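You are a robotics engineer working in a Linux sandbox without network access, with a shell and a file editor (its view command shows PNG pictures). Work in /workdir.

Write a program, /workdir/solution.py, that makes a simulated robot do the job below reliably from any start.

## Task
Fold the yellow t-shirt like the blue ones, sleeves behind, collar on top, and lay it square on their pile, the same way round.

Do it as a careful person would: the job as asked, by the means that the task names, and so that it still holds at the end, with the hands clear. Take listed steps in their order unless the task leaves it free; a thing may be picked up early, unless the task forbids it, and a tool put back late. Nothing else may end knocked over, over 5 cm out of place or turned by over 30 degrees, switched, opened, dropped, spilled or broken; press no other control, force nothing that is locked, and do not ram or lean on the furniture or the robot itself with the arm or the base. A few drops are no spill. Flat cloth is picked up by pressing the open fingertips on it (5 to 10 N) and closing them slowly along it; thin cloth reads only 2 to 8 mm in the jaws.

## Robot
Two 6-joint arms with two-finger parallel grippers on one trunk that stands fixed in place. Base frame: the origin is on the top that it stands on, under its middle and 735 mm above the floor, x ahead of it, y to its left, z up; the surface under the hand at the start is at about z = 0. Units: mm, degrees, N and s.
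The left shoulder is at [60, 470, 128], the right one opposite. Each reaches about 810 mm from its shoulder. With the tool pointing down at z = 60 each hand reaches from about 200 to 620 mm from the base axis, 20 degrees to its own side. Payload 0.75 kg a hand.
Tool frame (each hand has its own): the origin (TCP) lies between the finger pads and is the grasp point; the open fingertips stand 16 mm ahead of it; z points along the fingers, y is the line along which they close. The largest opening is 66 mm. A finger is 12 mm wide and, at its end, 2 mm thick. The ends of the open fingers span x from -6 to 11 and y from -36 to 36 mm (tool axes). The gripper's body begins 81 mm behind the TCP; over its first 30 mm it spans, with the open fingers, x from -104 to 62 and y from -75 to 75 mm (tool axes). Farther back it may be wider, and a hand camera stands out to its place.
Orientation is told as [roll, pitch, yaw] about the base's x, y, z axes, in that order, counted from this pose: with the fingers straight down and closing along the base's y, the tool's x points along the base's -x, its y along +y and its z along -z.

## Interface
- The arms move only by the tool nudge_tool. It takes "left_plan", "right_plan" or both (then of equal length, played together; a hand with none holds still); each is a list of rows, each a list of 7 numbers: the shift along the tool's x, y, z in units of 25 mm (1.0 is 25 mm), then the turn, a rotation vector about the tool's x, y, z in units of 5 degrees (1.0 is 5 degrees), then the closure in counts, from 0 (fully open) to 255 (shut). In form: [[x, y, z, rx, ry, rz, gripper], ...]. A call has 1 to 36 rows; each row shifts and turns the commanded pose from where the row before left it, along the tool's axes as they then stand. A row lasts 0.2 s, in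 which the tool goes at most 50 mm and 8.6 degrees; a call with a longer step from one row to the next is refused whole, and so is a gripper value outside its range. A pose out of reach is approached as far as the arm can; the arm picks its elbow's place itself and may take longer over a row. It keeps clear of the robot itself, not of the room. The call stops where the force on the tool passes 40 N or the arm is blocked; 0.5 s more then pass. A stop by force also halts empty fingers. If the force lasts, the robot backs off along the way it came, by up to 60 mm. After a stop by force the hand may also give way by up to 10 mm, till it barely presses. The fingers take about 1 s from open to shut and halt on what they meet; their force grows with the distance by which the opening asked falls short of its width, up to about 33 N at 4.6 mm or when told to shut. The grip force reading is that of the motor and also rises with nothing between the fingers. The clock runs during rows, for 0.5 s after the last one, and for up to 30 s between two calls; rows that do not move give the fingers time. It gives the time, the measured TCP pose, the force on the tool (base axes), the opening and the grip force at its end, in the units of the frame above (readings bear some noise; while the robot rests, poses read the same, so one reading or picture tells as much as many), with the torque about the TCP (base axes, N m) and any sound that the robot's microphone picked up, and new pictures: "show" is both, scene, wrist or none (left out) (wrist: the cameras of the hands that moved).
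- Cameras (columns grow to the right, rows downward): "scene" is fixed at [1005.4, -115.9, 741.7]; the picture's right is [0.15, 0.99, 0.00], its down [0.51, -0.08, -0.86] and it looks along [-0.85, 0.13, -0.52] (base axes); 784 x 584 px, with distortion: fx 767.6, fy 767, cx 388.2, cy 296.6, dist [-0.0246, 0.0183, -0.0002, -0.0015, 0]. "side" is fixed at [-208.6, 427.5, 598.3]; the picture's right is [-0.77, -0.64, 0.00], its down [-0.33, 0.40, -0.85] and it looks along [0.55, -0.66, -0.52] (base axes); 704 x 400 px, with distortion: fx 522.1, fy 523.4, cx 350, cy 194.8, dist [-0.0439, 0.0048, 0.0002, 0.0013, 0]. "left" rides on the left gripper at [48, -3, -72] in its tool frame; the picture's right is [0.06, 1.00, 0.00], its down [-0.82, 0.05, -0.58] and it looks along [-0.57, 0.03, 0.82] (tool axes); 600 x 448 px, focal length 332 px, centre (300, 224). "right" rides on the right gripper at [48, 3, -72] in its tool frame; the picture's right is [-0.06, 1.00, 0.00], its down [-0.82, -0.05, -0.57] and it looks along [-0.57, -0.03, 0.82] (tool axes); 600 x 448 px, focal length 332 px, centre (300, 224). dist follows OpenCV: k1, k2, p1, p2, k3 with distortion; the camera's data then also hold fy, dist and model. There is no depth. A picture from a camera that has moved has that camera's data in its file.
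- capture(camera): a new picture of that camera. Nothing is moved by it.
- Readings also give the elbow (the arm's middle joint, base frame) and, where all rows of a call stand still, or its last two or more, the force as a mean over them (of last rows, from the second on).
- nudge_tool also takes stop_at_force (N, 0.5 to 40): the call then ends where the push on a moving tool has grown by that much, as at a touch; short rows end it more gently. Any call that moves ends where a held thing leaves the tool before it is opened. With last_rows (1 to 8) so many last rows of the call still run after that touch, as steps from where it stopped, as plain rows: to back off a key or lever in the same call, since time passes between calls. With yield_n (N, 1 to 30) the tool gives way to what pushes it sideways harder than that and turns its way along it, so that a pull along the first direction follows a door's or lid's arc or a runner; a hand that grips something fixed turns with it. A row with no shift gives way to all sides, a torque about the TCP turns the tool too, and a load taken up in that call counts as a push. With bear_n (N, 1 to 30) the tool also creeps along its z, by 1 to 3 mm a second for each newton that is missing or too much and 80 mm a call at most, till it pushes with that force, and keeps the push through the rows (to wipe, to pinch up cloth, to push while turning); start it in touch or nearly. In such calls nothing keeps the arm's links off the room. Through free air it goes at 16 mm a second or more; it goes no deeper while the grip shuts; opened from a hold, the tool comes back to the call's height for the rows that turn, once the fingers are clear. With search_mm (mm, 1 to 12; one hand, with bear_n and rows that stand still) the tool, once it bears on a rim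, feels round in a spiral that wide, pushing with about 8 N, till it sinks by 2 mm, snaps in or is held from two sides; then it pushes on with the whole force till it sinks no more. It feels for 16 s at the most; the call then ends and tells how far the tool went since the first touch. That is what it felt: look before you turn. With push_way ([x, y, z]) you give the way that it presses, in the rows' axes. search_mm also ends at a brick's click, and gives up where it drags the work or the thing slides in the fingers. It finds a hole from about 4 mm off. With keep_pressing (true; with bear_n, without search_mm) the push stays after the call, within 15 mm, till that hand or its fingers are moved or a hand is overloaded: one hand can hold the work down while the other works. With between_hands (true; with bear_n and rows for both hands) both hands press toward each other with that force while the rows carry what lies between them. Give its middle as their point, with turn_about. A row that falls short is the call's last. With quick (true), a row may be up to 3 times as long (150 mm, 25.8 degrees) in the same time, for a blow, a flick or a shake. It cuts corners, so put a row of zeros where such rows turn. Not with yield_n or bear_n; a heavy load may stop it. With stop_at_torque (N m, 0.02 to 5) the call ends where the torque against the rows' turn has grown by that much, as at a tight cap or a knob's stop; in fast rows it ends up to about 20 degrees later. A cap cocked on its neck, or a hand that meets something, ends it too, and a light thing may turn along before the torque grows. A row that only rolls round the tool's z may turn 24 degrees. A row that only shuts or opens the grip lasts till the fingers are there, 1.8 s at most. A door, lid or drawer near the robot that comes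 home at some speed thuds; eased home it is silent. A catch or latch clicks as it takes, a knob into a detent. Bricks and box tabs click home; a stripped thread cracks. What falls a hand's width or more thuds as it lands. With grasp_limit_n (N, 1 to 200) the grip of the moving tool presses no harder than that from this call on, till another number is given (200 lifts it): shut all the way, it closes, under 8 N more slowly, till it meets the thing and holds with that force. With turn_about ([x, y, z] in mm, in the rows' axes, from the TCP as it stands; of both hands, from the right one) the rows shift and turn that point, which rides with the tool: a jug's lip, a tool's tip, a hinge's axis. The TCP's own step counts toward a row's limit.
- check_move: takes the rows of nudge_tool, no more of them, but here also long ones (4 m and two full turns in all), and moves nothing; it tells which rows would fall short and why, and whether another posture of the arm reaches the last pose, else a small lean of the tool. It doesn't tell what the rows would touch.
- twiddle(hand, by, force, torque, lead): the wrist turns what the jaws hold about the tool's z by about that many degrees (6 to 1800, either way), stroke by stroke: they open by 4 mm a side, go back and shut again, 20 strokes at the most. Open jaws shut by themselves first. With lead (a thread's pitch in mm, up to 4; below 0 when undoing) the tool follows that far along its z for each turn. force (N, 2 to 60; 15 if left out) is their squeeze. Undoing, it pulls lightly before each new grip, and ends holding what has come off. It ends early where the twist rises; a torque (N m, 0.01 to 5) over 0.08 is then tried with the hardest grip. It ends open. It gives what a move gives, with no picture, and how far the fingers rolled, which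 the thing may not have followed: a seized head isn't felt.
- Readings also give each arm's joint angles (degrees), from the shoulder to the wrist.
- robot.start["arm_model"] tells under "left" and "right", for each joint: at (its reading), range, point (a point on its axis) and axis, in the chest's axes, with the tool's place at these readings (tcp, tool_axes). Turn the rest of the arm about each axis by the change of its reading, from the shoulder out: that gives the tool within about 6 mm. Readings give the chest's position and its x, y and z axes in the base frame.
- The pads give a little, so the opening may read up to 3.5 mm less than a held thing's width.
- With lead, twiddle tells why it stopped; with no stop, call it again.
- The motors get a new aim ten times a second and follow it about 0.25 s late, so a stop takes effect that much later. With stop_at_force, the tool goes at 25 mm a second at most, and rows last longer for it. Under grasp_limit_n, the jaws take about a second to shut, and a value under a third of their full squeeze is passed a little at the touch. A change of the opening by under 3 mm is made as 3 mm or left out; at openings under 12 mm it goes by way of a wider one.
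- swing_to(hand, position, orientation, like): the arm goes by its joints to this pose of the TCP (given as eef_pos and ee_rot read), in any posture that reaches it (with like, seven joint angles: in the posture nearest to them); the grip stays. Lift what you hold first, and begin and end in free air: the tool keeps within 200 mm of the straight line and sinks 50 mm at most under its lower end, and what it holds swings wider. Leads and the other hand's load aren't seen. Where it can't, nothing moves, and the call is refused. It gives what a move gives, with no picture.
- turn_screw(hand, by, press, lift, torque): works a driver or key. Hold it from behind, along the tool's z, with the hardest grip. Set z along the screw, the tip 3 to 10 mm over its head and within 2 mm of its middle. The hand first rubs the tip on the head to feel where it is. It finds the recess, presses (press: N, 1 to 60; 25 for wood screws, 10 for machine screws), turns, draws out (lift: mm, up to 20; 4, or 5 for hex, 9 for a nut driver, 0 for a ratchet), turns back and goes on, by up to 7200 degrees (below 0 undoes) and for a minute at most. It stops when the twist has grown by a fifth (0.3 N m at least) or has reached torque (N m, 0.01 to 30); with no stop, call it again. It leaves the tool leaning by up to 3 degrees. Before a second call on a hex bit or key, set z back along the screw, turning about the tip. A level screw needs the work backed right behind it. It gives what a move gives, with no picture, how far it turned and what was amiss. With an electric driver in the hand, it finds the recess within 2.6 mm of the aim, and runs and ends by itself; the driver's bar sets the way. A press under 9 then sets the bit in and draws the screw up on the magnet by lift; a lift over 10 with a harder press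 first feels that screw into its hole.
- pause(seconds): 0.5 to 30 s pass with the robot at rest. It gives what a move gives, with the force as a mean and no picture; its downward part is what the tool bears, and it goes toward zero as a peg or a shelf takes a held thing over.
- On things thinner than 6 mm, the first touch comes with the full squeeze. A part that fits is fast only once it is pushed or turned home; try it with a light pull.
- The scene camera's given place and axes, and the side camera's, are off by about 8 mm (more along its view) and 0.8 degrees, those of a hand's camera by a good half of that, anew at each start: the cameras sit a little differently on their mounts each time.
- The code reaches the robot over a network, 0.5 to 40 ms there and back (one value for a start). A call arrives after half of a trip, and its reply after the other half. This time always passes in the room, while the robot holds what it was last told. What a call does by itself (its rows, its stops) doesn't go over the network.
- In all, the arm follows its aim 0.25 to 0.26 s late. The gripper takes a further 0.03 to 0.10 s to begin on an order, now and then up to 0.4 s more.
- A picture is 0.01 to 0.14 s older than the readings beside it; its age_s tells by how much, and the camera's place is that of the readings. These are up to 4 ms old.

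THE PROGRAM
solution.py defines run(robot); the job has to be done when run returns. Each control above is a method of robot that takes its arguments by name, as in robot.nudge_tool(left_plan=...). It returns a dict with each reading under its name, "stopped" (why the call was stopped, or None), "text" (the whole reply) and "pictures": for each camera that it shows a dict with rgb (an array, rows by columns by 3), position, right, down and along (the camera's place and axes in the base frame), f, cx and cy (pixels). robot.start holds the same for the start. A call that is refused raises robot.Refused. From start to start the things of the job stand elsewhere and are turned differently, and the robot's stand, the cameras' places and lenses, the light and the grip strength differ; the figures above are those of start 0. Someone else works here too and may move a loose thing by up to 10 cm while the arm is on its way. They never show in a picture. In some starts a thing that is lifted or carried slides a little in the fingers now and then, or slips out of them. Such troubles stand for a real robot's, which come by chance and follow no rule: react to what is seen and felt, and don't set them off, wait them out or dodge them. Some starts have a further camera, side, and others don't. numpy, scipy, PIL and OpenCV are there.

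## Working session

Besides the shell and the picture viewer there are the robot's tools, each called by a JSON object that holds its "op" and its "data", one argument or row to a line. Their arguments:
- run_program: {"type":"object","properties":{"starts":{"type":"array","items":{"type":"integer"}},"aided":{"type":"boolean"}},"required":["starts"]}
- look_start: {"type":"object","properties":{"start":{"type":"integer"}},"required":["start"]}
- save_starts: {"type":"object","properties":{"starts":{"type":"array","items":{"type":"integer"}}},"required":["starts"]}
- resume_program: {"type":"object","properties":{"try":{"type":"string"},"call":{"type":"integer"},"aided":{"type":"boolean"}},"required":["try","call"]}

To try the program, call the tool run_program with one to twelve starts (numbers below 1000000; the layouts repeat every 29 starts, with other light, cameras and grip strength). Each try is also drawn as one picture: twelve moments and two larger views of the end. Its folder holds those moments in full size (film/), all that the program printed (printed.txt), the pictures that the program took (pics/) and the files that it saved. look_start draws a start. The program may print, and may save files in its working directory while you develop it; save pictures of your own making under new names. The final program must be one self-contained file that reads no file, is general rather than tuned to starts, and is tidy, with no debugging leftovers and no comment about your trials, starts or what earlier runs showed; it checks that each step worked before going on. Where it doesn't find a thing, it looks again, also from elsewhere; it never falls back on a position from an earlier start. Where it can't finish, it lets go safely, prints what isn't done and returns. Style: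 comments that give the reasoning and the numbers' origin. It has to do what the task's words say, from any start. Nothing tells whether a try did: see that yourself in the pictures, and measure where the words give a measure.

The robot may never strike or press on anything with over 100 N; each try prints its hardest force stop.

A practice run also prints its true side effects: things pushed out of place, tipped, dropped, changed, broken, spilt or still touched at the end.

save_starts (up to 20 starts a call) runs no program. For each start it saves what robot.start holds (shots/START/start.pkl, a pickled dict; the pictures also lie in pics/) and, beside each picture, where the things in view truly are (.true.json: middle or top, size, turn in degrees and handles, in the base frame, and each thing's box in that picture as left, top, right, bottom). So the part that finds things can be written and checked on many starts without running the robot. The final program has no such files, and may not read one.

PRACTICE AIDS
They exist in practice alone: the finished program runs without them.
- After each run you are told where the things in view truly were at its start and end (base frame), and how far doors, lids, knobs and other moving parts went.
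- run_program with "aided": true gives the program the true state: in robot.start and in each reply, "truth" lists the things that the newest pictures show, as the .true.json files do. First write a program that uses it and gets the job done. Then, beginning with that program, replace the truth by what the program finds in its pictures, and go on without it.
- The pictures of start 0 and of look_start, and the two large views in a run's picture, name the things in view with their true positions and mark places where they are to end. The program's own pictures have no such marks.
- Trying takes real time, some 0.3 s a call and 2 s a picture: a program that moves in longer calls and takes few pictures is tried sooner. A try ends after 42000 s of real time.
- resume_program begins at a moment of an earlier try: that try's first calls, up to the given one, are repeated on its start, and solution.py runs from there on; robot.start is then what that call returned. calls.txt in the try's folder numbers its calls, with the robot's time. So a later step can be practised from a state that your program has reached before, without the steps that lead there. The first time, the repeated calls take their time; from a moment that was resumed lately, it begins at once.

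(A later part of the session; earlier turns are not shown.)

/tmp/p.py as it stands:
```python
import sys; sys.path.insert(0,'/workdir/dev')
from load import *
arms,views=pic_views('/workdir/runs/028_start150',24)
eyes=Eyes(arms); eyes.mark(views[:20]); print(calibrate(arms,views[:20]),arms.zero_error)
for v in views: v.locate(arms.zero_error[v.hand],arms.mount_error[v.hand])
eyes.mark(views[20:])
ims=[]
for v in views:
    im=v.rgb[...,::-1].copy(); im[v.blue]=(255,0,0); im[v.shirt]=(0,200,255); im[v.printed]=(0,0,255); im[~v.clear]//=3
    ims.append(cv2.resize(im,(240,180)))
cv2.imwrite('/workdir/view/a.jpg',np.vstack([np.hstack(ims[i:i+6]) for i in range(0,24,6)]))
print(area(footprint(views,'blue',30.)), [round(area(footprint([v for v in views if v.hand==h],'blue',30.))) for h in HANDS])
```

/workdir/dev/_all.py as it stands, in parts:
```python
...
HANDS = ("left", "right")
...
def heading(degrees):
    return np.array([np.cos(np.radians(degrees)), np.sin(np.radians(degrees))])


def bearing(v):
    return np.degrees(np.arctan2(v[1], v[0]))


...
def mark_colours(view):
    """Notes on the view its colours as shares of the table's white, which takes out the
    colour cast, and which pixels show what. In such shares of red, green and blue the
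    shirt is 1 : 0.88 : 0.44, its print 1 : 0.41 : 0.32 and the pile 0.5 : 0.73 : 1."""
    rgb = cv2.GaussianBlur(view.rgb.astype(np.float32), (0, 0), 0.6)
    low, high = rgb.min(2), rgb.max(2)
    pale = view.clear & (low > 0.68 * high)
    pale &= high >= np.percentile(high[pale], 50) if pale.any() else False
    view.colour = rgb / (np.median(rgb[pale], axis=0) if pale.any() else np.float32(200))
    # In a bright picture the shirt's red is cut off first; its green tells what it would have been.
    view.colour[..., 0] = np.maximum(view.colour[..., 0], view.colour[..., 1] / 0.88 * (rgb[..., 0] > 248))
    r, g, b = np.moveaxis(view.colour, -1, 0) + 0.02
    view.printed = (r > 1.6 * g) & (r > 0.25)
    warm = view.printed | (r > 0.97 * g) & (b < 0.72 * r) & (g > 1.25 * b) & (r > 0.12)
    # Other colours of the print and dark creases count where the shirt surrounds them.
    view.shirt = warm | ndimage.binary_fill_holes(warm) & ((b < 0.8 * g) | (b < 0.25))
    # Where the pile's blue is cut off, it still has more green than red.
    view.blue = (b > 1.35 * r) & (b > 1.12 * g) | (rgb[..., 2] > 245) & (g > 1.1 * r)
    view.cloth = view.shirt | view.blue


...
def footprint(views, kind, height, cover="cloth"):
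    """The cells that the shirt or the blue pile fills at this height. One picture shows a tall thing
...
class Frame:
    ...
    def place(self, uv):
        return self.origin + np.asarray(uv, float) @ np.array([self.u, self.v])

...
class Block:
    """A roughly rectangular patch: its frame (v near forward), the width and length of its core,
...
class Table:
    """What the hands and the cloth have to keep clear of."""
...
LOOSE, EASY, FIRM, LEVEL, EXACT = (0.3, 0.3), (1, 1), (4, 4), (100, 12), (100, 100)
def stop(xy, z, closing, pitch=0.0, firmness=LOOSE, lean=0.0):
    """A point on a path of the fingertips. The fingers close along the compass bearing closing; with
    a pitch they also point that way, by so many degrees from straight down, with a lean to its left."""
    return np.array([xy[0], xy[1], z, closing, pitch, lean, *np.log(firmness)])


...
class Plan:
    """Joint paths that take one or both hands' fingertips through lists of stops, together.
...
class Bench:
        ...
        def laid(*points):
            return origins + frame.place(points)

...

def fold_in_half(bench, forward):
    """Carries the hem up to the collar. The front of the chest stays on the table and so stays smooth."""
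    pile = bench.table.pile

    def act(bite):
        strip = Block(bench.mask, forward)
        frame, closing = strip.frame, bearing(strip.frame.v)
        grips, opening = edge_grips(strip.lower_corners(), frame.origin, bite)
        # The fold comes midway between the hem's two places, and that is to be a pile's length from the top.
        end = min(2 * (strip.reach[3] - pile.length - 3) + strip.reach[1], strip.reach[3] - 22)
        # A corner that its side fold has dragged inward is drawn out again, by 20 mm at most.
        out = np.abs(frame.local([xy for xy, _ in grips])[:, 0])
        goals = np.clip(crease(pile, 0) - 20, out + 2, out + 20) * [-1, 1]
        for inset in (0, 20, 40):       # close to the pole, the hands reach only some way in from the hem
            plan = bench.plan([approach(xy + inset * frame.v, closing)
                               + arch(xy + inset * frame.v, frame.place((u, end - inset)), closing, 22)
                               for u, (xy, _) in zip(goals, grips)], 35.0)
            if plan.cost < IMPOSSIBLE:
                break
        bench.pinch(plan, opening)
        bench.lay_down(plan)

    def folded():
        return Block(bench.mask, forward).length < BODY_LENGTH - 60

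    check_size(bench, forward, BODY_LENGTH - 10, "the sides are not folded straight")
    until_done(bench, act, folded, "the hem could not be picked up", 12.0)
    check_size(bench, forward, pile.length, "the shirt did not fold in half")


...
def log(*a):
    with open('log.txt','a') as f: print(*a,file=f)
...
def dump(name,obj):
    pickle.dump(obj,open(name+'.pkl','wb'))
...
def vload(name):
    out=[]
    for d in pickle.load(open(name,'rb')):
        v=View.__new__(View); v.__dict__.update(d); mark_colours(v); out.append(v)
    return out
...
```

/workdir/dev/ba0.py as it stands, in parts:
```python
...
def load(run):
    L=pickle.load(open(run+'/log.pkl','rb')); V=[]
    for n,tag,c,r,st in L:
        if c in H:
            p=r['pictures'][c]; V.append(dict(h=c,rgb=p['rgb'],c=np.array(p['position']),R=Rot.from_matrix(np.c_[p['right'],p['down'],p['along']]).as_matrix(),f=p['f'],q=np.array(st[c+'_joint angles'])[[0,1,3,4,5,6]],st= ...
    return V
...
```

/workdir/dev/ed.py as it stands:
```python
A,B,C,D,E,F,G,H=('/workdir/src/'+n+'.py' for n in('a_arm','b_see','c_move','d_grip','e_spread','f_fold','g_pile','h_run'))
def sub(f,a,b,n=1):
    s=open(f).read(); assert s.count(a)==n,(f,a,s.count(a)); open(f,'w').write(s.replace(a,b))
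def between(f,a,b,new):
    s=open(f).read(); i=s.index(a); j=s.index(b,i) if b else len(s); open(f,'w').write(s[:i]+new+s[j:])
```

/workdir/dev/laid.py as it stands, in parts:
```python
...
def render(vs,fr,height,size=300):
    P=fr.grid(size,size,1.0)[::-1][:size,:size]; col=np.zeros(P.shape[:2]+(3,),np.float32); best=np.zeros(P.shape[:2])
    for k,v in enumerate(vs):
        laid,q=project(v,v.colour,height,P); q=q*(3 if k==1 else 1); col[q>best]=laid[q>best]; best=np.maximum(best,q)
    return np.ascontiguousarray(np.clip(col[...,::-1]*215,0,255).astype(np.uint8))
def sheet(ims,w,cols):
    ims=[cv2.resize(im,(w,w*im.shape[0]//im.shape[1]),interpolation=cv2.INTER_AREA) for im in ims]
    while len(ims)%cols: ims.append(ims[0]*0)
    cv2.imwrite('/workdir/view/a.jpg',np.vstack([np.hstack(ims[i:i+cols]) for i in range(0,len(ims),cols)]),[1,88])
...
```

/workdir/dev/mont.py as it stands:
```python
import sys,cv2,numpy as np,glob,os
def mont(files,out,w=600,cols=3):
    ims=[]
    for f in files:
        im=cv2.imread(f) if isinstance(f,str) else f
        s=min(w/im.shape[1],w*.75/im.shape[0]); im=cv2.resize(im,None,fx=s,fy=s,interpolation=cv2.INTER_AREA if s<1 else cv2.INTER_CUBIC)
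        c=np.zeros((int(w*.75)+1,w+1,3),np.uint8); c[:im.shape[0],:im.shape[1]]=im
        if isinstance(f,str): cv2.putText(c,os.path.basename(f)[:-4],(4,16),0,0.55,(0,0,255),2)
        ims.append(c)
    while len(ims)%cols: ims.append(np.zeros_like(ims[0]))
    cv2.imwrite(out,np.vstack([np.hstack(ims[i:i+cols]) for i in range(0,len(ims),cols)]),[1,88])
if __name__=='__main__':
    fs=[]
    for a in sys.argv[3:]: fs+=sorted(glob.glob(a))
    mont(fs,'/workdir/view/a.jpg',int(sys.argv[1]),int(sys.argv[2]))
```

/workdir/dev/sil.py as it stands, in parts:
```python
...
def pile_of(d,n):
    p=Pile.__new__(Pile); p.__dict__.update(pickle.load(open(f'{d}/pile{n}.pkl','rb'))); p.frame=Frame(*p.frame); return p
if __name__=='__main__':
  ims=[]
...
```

View /workdir/view/a.jpg

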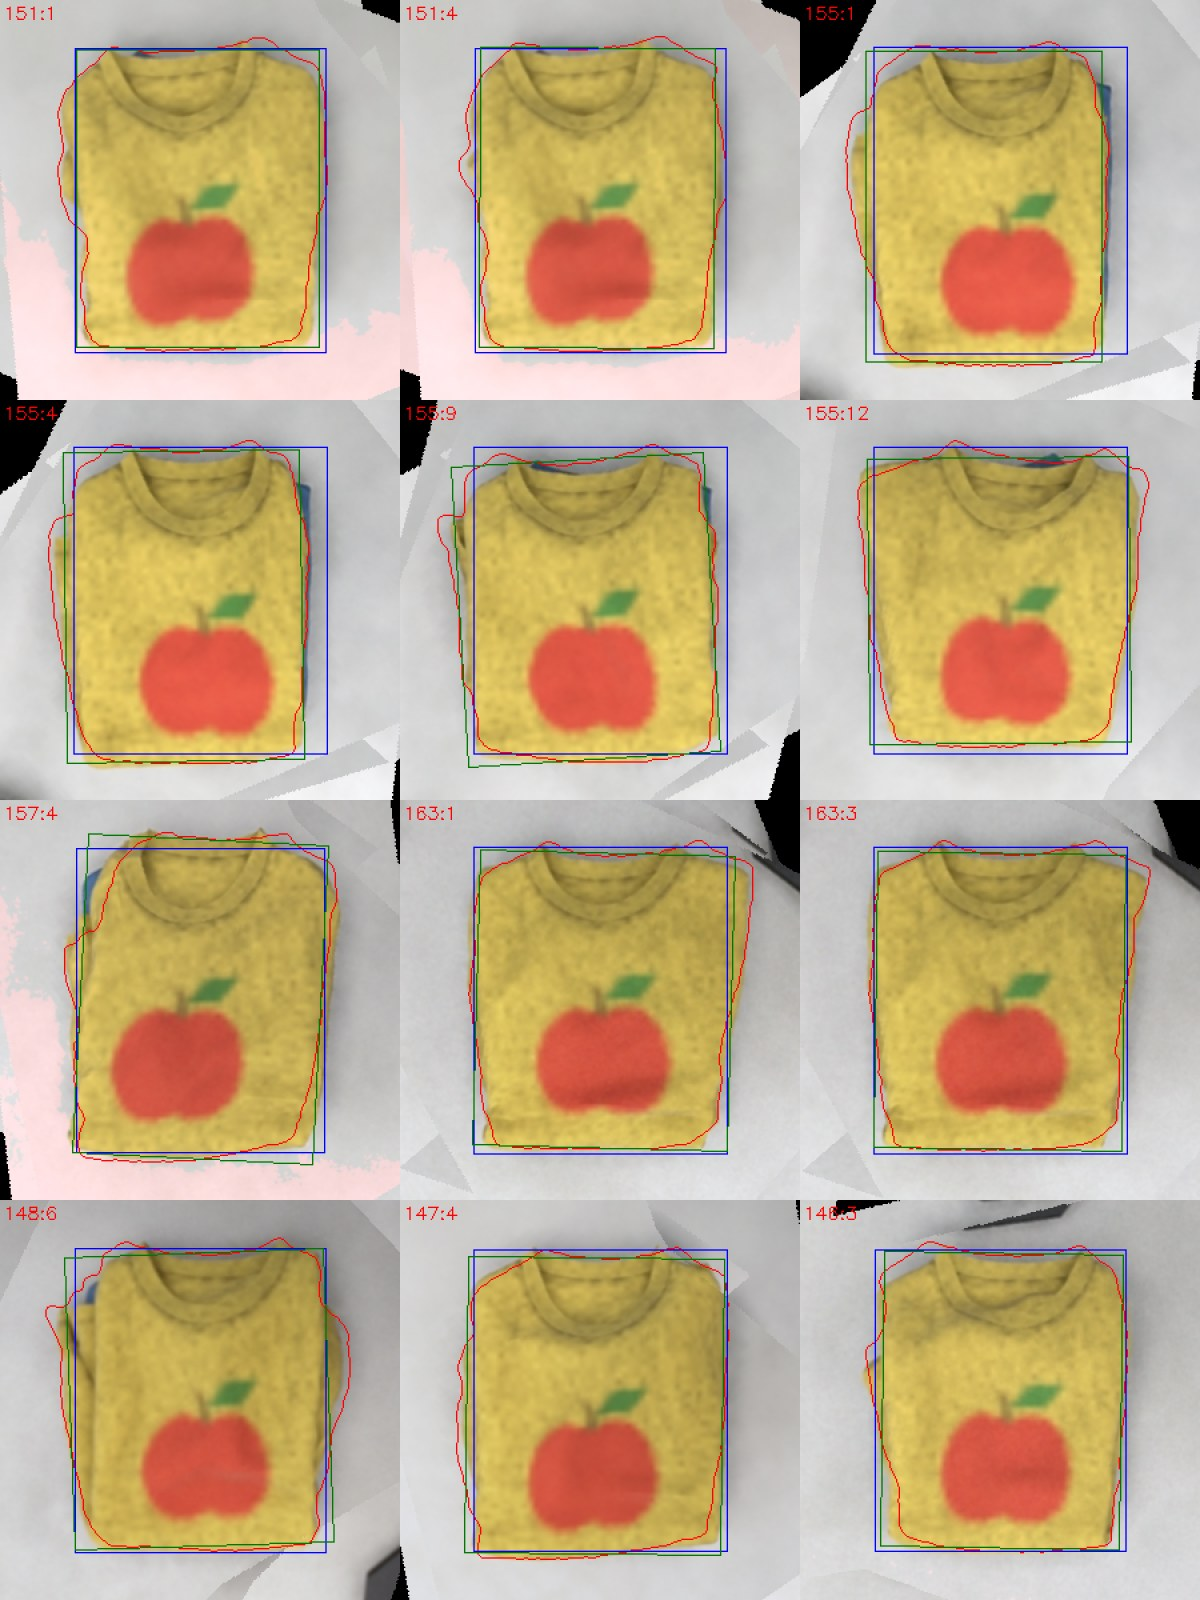

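```bash
cd /workdir && python3 dev/sil.py 400 3 028 155:10,11,12 | cut -c1-200; cat > /tmp/p2.py <<'EOF'
import sys; sys.path.insert(0,'/workdir/dev')
from sil import *
import _all
d='runs/028_start163'; p=pile_of(d,1); lim=np.array(eval('[['+re.search(r'^PILE.*?\[\[(.*)',open(d+'/log.txt').read(),re.M)[1]))
def cost(p,side,v,lean):
    T=Table(lim,p,pushing=True); edge=90; out=edge+23+16; beside=p.width/2+8
    def poke2(xy,z,way): return stop(xy-7*heading(way),z,way-90,0,EXACT,lean)
    way=[poke2(p.frame.place((side*u,v)),p.top+z,bearing(-side*p.frame.u)) for u,z in ((out+10,90),(out,15),(out,-8),(beside,4),(beside,10),(edge-14,10),(out,14),(out+10,90))]
    return [round(Plan({h:way},T,spacing=25.).cost) for h in HANDS]
print(p.frame.origin,bearing(p.frame.v))
for v in (80,40):
  for lean in (25,12,0,-12): print(v,lean,[cost(p,s,v,lean) for s in (-1,1)])
EOF
python3 /tmp/p2.py
```

```text
155 10 pile 189 226 ext [-102. -114.] [116. 119.] prot [ 9.  3. 12. 13.] {'corners':[[-108,79,49],[-76,-112,56],[75,-115,65],[104,82,46]],:[[17,95,44]],:79.0
155 11 pile 189 226 ext [-101. -113.] [103. 120.] prot [ 7.  3.  6. 15.] {'corners':[[-108,79,49],[-76,-112,56],[75,-114,65],[101,84,61]],:[[18,94,44]],:80.0
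155 12 pile 189 226 ext [-107. -110.] [111. 120.] prot [ 8.  3. 14. 14.] {'corners':[[-77,-111,56],[74,-115,64],[105,80,51],[-100,87,62]],:[[19,94,44]],:79.0
[212.4 216.8] 171.4492636136208
80 25 [[30, 66], [4421, 26211]]
80 12 [[5, 44], [4300, 22327]]
80 0 [[1, 43], [4222, 18973]]
80 -12 [[1, 75], [4235, 19549]]
40 25 [[1, 1], [50, 25790]]
40 12 [[1, 2], [32, 21715]]
40 0 [[1, 5], [22, 18900]]
40 -12 [[1, 35], [20, 18558]]
```

{"op": "save_starts", "data": {
  "starts": [1000,1001,1002,1003,1004,1005,1006,1007,1008,1009,1010,1011,1012,1013,1014,1015,1016,1017,1018,1019]
}}

```text
shots/1000: start.pkl, pics/000_scene.true.json, pics/000_right.true.json, pics/000_left.true.json, pics/000_side.true.json
shots/1001: start.pkl, pics/000_scene.true.json, pics/000_right.true.json, pics/000_left.true.json, pics/000_side.true.json
shots/1002: start.pkl, pics/000_scene.true.json, pics/000_right.true.json, pics/000_left.true.json, pics/000_side.true.json
shots/1003: start.pkl, pics/000_scene.true.json, pics/000_right.true.json, pics/000_left.true.json, pics/000_side.true.json
shots/1004: start.pkl, pics/000_scene.true.json, pics/000_right.true.json, pics/000_left.true.json, pics/000_side.true.json
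shots/1005: start.pkl, pics/000_scene.true.json, pics/000_right.true.json, pics/000_left.true.json, pics/000_side.true.json
shots/1006: start.pkl, pics/000_scene.true.json, pics/000_right.true.json, pics/000_left.true.json, pics/000_side.true.json
shots/1007: start.pkl, pics/000_scene.true.json, pics/000_right.true.json, pics/000_left.true.json, pics/000_side.true.json
shots/1008: start.pkl, pics/000_scene.true.json, pics/000_right.true.json, pics/000_left.true.json, pics/000_side.true.json
shots/1009: start.pkl, pics/000_scene.true.json, pics/000_right.true.json, pics/000_left.true.json, pics/000_side.true.json
shots/1010: start.pkl, pics/000_scene.true.json, pics/000_right.true.json, pics/000_left.true.json, pics/000_side.true.json
shots/1011: start.pkl, pics/000_scene.true.json, pics/000_right.true.json, pics/000_left.true.json, pics/000_side.true.json
shots/1012: start.pkl, pics/000_scene.true.json, pics/000_right.true.json, pics/000_left.true.json, pics/000_side.true.json
shots/1013: start.pkl, pics/000_scene.true.json, pics/000_right.true.json, pics/000_left.true.json, pics/000_side.true.json
shots/1014: start.pkl, pics/000_scene.true.json, pics/000_right.true.json, pics/000_left.true.json, pics/000_side.true.json
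shots/1015: start.pkl, pics/000_scene.true.json, pics/000_right.true.json, pics/000_left.true.json, pics/000_side.true.json
shots/1016: start.pkl, pics/000_scene.true.json, pics/000_right.true.json, pics/000_left.true.json, pics/000_side.true.json
shots/1017: start.pkl, pics/000_scene.true.json, pics/000_right.true.json, pics/000_left.true.json, pics/000_side.true.json
shots/1018: start.pkl, pics/000_scene.true.json, pics/000_right.true.json, pics/000_left.true.json, pics/000_side.true.json
shots/1019: start.pkl, pics/000_scene.true.json, pics/000_right.true.json, pics/000_left.true.json, pics/000_side.true.json
```

{"op": "save_starts", "data": {
  "starts": [1020,1021,1022,1023,1024,1025,1026,1027,1028,1029,1030,1031,1032,1033,1034,1035,1036,1037,1038,1039]
}}

```text
shots/1020: start.pkl, pics/000_scene.true.json, pics/000_right.true.json, pics/000_left.true.json, pics/000_side.true.json
shots/1021: start.pkl, pics/000_scene.true.json, pics/000_right.true.json, pics/000_left.true.json, pics/000_side.true.json
shots/1022: start.pkl, pics/000_scene.true.json, pics/000_right.true.json, pics/000_left.true.json, pics/000_side.true.json
shots/1023: start.pkl, pics/000_scene.true.json, pics/000_right.true.json, pics/000_left.true.json, pics/000_side.true.json
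shots/1024: start.pkl, pics/000_scene.true.json, pics/000_right.true.json, pics/000_left.true.json, pics/000_side.true.json
shots/1025: start.pkl, pics/000_scene.true.json, pics/000_right.true.json, pics/000_left.true.json, pics/000_side.true.json
shots/1026: start.pkl, pics/000_scene.true.json, pics/000_right.true.json, pics/000_left.true.json, pics/000_side.true.json
shots/1027: start.pkl, pics/000_scene.true.json, pics/000_right.true.json, pics/000_left.true.json, pics/000_side.true.json
shots/1028: start.pkl, pics/000_scene.true.json, pics/000_right.true.json, pics/000_left.true.json, pics/000_side.true.json
shots/1029: start.pkl, pics/000_scene.true.json, pics/000_right.true.json, pics/000_left.true.json, pics/000_side.true.json
shots/1030: start.pkl, pics/000_scene.true.json, pics/000_right.true.json, pics/000_left.true.json, pics/000_side.true.json
shots/1031: start.pkl, pics/000_scene.true.json, pics/000_right.true.json, pics/000_left.true.json, pics/000_side.true.json
shots/1032: start.pkl, pics/000_scene.true.json, pics/000_right.true.json, pics/000_left.true.json, pics/000_side.true.json
shots/1033: start.pkl, pics/000_scene.true.json, pics/000_right.true.json, pics/000_left.true.json, pics/000_side.true.json
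shots/1034: start.pkl, pics/000_scene.true.json, pics/000_right.true.json, pics/000_left.true.json, pics/000_side.true.json
shots/1035: start.pkl, pics/000_scene.true.json, pics/000_right.true.json, pics/000_left.true.json, pics/000_side.true.json
shots/1036: start.pkl, pics/000_scene.true.json, pics/000_right.true.json, pics/000_left.true.json, pics/000_side.true.json
shots/1037: start.pkl, pics/000_scene.true.json, pics/000_right.true.json, pics/000_left.true.json, pics/000_side.true.json
shots/1038: start.pkl, pics/000_scene.true.json, pics/000_right.true.json, pics/000_left.true.json, pics/000_side.true.json
shots/1039: start.pkl, pics/000_scene.true.json, pics/000_right.true.json, pics/000_left.true.json, pics/000_side.true.json
```

```bash
cd /workdir && cat > /tmp/p3.py <<'EOF'
import sys; sys.path.insert(0,'/workdir/dev')
from load import *
import types
rows=[]; seen=set()
for f in glob.glob('shots/*/pics/000_[lr]*.png')+glob.glob('runs/*/pics/000_[lr]*.png'):
    s=int(re.search(r'(\d+)/pics',f)[1]); h=f.split('_')[-1][0]
    if (s,h) in seen: continue
    seen.add((s,h))
    rgb=cv2.imread(f)[...,::-1]; top=rgb[:150].reshape(-1,3).astype(float)
    pale=top[(top.min(1)>.68*top.max(1))]
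    if len(pale)<3000: continue
    w=np.median(pale[pale.max(1)>=np.median(pale.max(1))],axis=0)
    rows.append((s,h,w,f))
W=np.array([r[2] for r in rows]); print(len(rows),np.percentile(W.mean(1),[0,2,10,50,90,95,98,100]),np.percentile(W[:,2]/W[:,0],[0,2,50,98,100])*100,np.percentile(W[:,1]/W[:,0],[0,2,50,98,100])*100)
sel=list(np.argsort(-W.mean(1))[:8])+list(np.argsort(W.mean(1))[:3])+list(np.argsort(W[:,2]/W[:,0])[[0,1,-2,-1]])
ims=[]
for i in sel:
    s,h,w,f=rows[i]; v=types.SimpleNamespace(rgb=cv2.imread(f)[...,::-1].copy()); v.clear=np.zeros(v.rgb.shape[:2],bool); v.clear[:170]=1; mark_colours(v)
    im=v.rgb[...,::-1].copy()
    for m,c in((v.blue,(255,0,0)),(v.shirt,(0,0,0)),(v.printed,(255,0,255))): cv2.drawContours(im,cv2.findContours(np.uint8(m),cv2.RETR_LIST,cv2.CHAIN_APPROX_NONE)[0],-1,c,2)
    im=im[:260]; cv2.putText(im,f'{s}{h} {w}',(2,250),0,.8,(0,255,0),2); ims.append(cv2.resize(im,(420,182)))
cv2.imwrite('view/a.jpg',np.vstack([np.hstack(ims[i:i+3]) for i in range(0,15,3)]))
EOF
python3 /tmp/p3.py
```

```text
264 [146.  160.5 171.2 204.3 239.7 246.3 251.7 255. ] [ 71.4  78.6  89.  101.8 108. ] [ 84.5  90.5  97.2 104.2 109.1]
```

View /workdir/view/a.jpg

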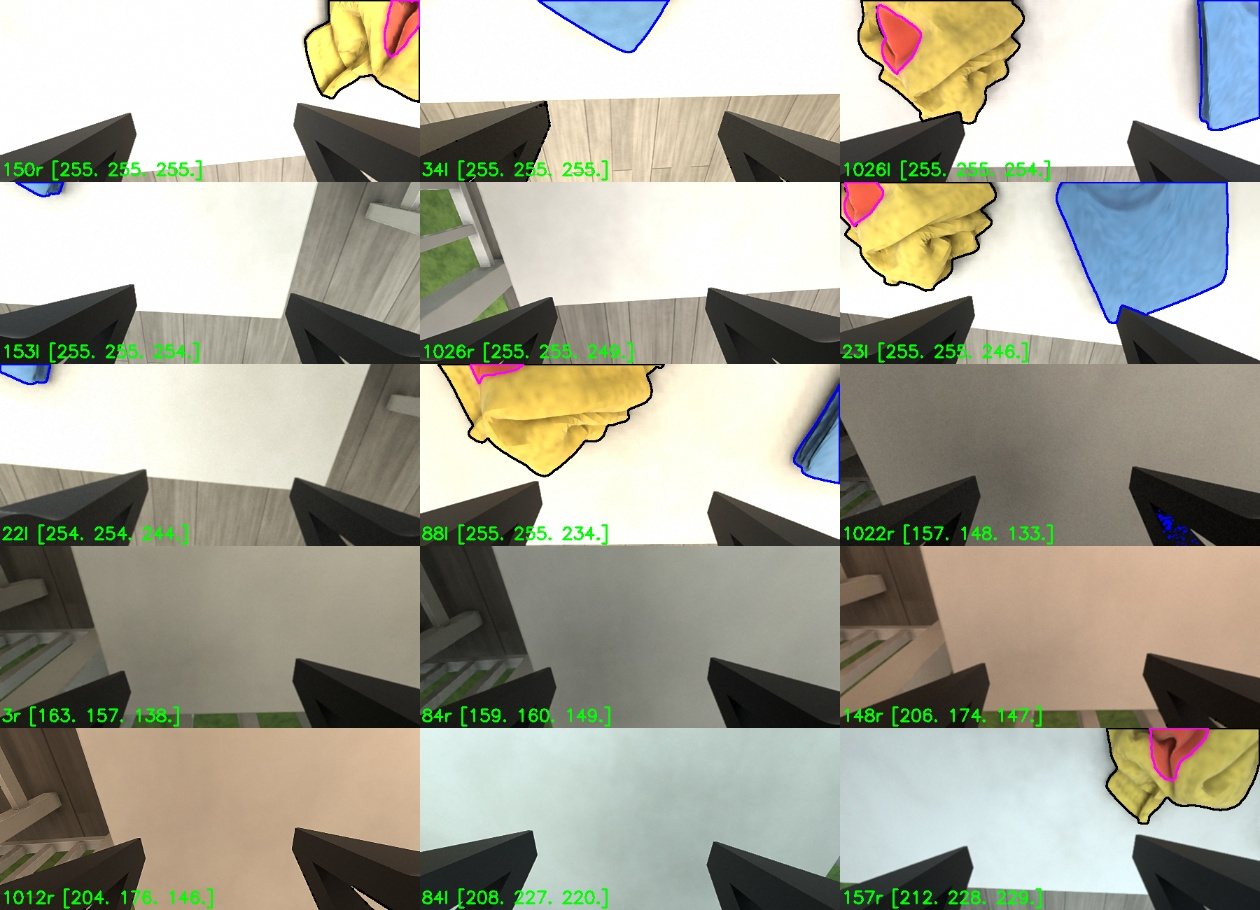

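```bash
cd /workdir && cat > /tmp/p4.py <<'EOF'
import sys; sys.path.insert(0,'/workdir/dev')
from load import *
out={}
for d in sorted(glob.glob('runs/02[5-8]_*')):
    for f in glob.glob(d+'/v_03*.pkl')+glob.glob(d+'/v_laid1.pkl'):
        vs=vload(f); out[f]=[footprint(vs,k,h) for k,h in(('shirt',4.),('blue',32.))]
if sys.argv[1]=='a': pickle.dump(out,open('/tmp/masks.pkl','wb'))
else:
    old=pickle.load(open('/tmp/masks.pkl','rb')); r=sorted(((int((a^b).sum()),int(a.sum()),k,f) for f in out for k,(a,b) in enumerate(zip(old[f],out[f]))),reverse=True); print(len(r),r[:6])
EOF
python3 /tmp/p4.py a
cat > /tmp/e3.py <<'EOF'
import sys; sys.path.insert(0,'/workdir/dev')
from ed import *
sub(B,"(low > 0.68 * high)\n    pale &= high >= np.percentile(high[pale], 50)","(low > 0.6 * high)\n    pale &= low >= np.percentile(low[pale], 50)")
EOF
python3 /tmp/e3.py; python3 /tmp/p4.py b; python3 /tmp/p.py
```

```text
188 [(67, 34, 1, 'runs/028_start158/v_laid1.pkl'), (52, 9543, 0, 'runs/027_start116/v_laid1.pkl'), (13, 34018, 0, 'runs/026_start105/v_03_open_out.pkl'), (8, 33630, 0, 'runs/027_start130/v_03_open_out.pkl'), (8, 9088, 1, 'runs/027_start130/v_03_open_out.pkl'), (8, 9071, 1, 'runs/026_start95/v_03_open_out.pkl')]
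0.6024562201501024 {'left': array([ 2.3, -0.2, -0.5, -6.2, -2.5, -0.3]), 'right': array([-1. , -0.6,  0.6,  1.8, -1. ,  3.3])}
30996.0 [33416, 32240]
```

```bash
cd /workdir && cat dev/l2.py | head -20; python3 dev/l2.py 330 4 028 148:3,4,6,7,18,20,22,23 157:17,18,19,20,31,32,35,36
```

```text
import sys; sys.path.insert(0,'/workdir/dev')
from laid import *
# top views with the pinches that followed
ims=[]
for a in sys.argv[4:]:
    s,ns=a.split(':'); d=f'runs/{sys.argv[3]}_start{s}'; L=open(d+'/log.txt').read()
    for n in map(int,ns.split(',')):
        vs=vload(glob.glob(f'{d}/v_{n:02d}_*')[0]); c=MAP_POINTS[footprint(vs,'shirt',4.)].mean(0); F=Frame(c,(1,0)); im=render(vs[:1]+vs[:1]*0+vs[1:],F,4.,600)
        part=L.split(f'LOOK {n} ')[1].split('LOOK ')[0]
        for h,x,y in re.findall(r"'(left|right)': array\(\[\s*(-?[\d.]+),\s*(-?[\d.]+)",part):
            u,v=F.local((float(x),float(y))); cv2.circle(im,(int(300+u),int(300-v)),10,(255,0,0) if h=='left' else (0,0,255),3)
        w=re.search(r'PULL_TAUT (\d+)',part); cv2.putText(im,f'{s}:{n} -> {w and w[1]}',(4,28),0,1,(0,0,255),2); ims.append(im)
sheet(ims,int(sys.argv[1]),int(sys.argv[2]))
```

View /workdir/view/a.jpg

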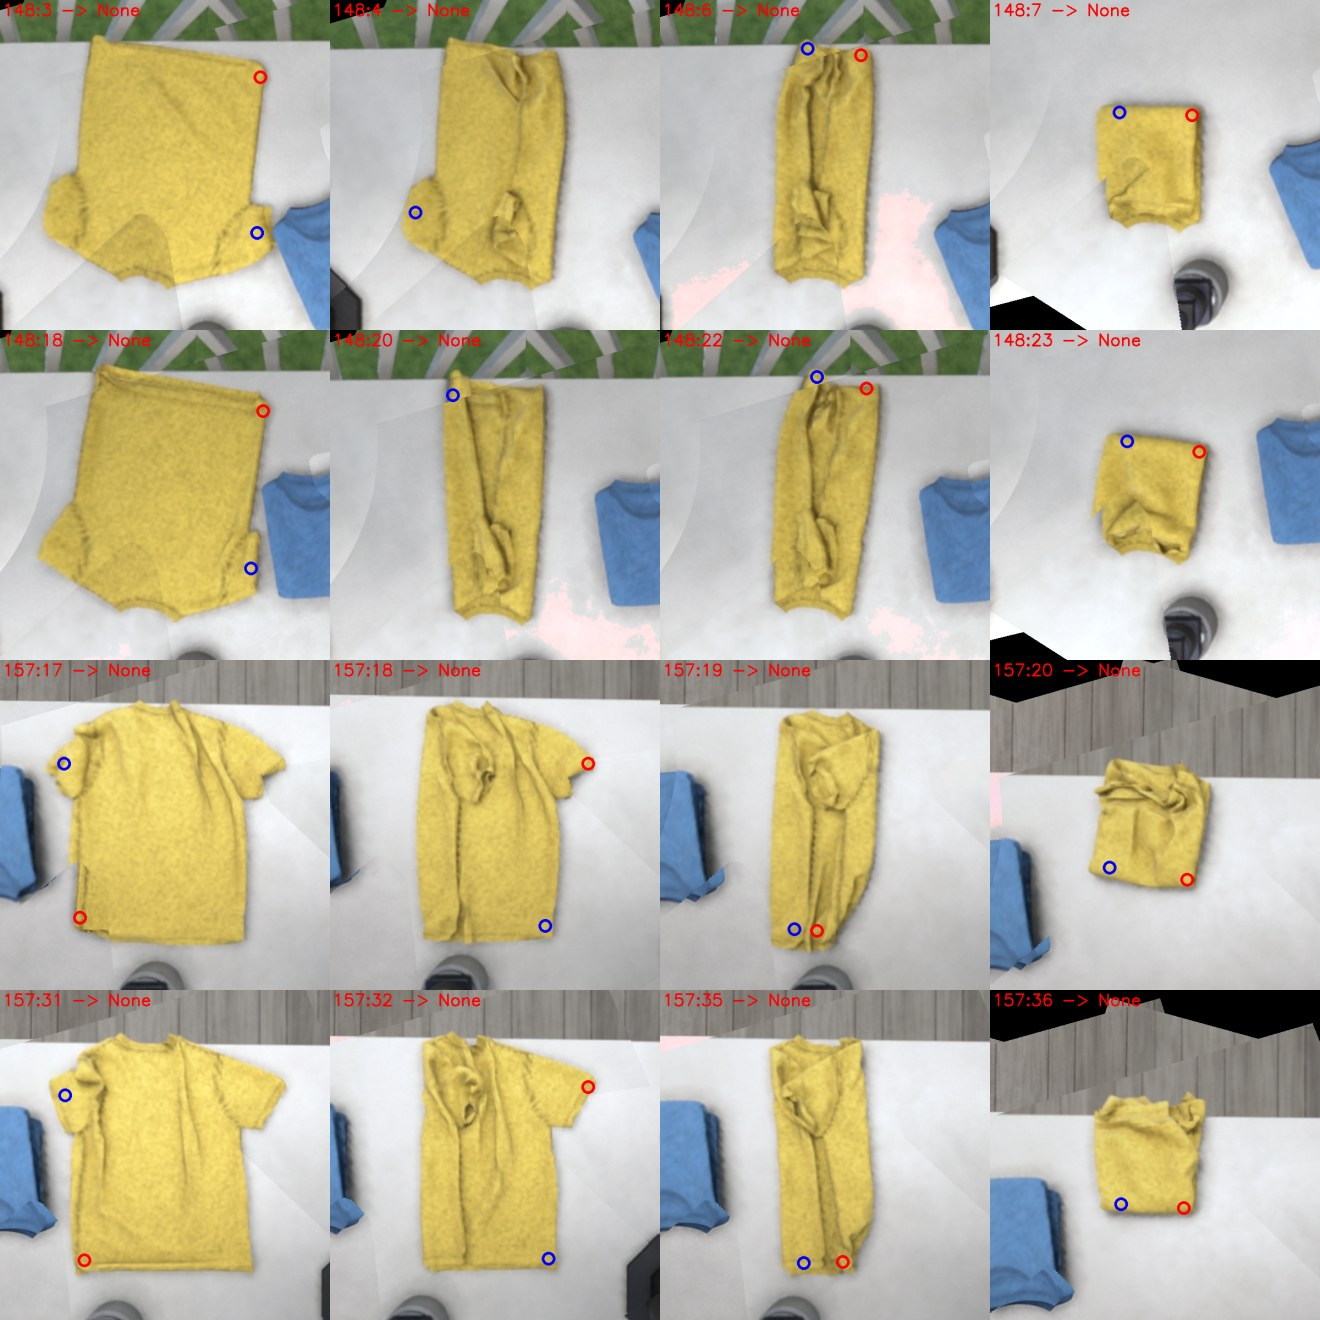

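```bash
cd /workdir && cat > dev/tri.py <<'EOF'
import sys; sys.path.insert(0,'/workdir/dev')
from sil import *
def attempts(run):
    for d in sorted(glob.glob(f'runs/{run}_*'),key=lambda d:int(d.split('start')[1])):
        L=open(d+'/log.txt').read(); parts=L.split('\nFELT')
        for n in range(1,len(parts)):
            pre=parts[n-1]; m=re.search(r'MEASURE laid(\d+)',parts[n])
            if not m: continue
            last=lambda st:re.findall(rf'LOOK (\d+) {st}',pre)
            hs=last('fold_in_half'); fwd=heading(float(re.findall(r'FIT_FLAT \[.*?\] (-?\d+)',pre)[-1]))
            g=lambda k:glob.glob(f'{d}/v_{int(k):02d}_*')[0]
            yield dict(d=d,name=f"{d.split('start')[1]}.{n}",flat=g(last('open_out')[-1]),strip=g(int(hs[-1])-1),packet=g(hs[-1]),laid=m[1],fwd=fwd,pre=pre,post=parts[n])
if __name__=='__main__':
    ims=[]
    for a in attempts(sys.argv[3]):
        if len(sys.argv)>4 and a['name'] not in sys.argv[4:]: continue
        vs=vload(a['strip']); b=Block(footprint(vs,'shirt',4.),a['fwd']); s=render(vs[:1]+vs[:1]+vs[1:],b.frame,8.,480)[:,120:360]
        vs=vload(a['packet']); b=Block(footprint(vs,'shirt',12.),a['fwd']); k=render(vs[:1]+vs[:1]+vs[1:],b.frame,16.,240)
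        p=pile_of(a['d'],a['laid']); l=cv2.resize(render(vload(f"{a['d']}/v_laid{a['laid']}.pkl"),p.frame,62.,280),(240,240))[:,::-1]
        im=np.hstack([s,np.vstack([k,l])]); f=re.search(r'FAULTS.*?size([\d.]+).*?out([\d.]+)',a['post']); cv2.putText(im,f"{a['name']} {f and max(float(f[1]),float(f[2]))}",(2,20),0,.7,(0,0,255),2); ims.append(im)
    sheet(ims,int(sys.argv[1]),int(sys.argv[2]))
EOF
python3 dev/tri.py 340 5 028; grep -B3 -A2 "passed its limit" runs/028_start157/log.txt | cut -c1-260;  grep -B3 -A2 "passed its limit" runs/028_start155/log.txt | cut -c1-260
```

```text
UNLIKE 0.0
UNLIKE 0.0
  c836 t=1592.5 (+1.5 sim, 6 real) 4  l:[108, 3, 42] F[1, -1, 5] w33.9 r:[94, -80, 48] F[0, 1, 4] w33.9 
  c837 t=1593.4 (+0.9 sim, 15 real) 1  l:[107, 2, 39] F[-1, -4, 3] w33.9 r:[94, -84, 38] F[0, 0, -7] w33.9 ['stopped in row 1 (left hand): the force on the tool passed its limit at 40 N (the readings are from after the stop); the commanded pose is now the mea'
PINCH l w33.9 tip[101. -16.  33.] tilt[45.  0.] el118 r w33.9 tip[ 97. -81.  24.] tilt[23. -0.] el127
TROUBLE Trouble('a hand could not follow its path') ['until_done', 'act', 'pinch2', 'pinch2', 'pinch', 'follow']
--
UNLIKE 0.0
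UNLIKE 0.0
  c850 t=1618.2 (+1.5 sim, 6 real) 4  l:[111, 0, 42] F[2, -1, 4] w39.8 r:[106, -88, 49] F[0, 2, 5] w40.0 
  c851 t=1619.1 (+0.9 sim, 16 real) 1  l:[107, -3, 33] F[0, -4, -5] w39.8 r:[108, -92, 32] F[0, -1, -7] w40.0 ['stopped in row 1 (left hand): the force on the tool passed its limit at 40 N (the readings are from after the stop); the commanded pose is now the m
PINCH l w39.8 tip[100. -21.  26.] tilt[45. -0.] el118 r w40.0 tip[109. -89.  18.] tilt[23. -0.] el129
TROUBLE Trouble('a hand could not follow its path') ['until_done', 'act', 'pinch2', 'pinch2', 'pinch', 'follow']
  c969 t=1862.1 (+7.6 sim, 5 real) 20  l:[340, 397, 342] F[6, -2, 7] w65.9 r:[278, -434, 145] F[7, -2, 2] w65.9 
  c970 t=1863.8 (+1.7 sim, 1 real) 6  r:[283, -422, 34] F[1, -1, 4] w65.9 
  c971 t=1864.5 (+0.7 sim, 1 real) 1  r:[281, -421, 29] F[-1, -1, 2] w65.9 
  c972 t=1866.9 (+2.4 sim, 3 real) 14  r:[299, -334, 29] F[1, 2, -3] w65.9 ['stopped in row 9 (right hand): the force on the tool passed its limit at 40 N (the readings are from after the stop); the commanded pose is now the me']
TROUBLE Trouble('a hand could not follow its path') ['push', 'follow']
  c973 t=1868.2 (+1.3 sim, 1 real) 4  r:[297, -339, 148] F[1, 0, -6] w65.9 
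```

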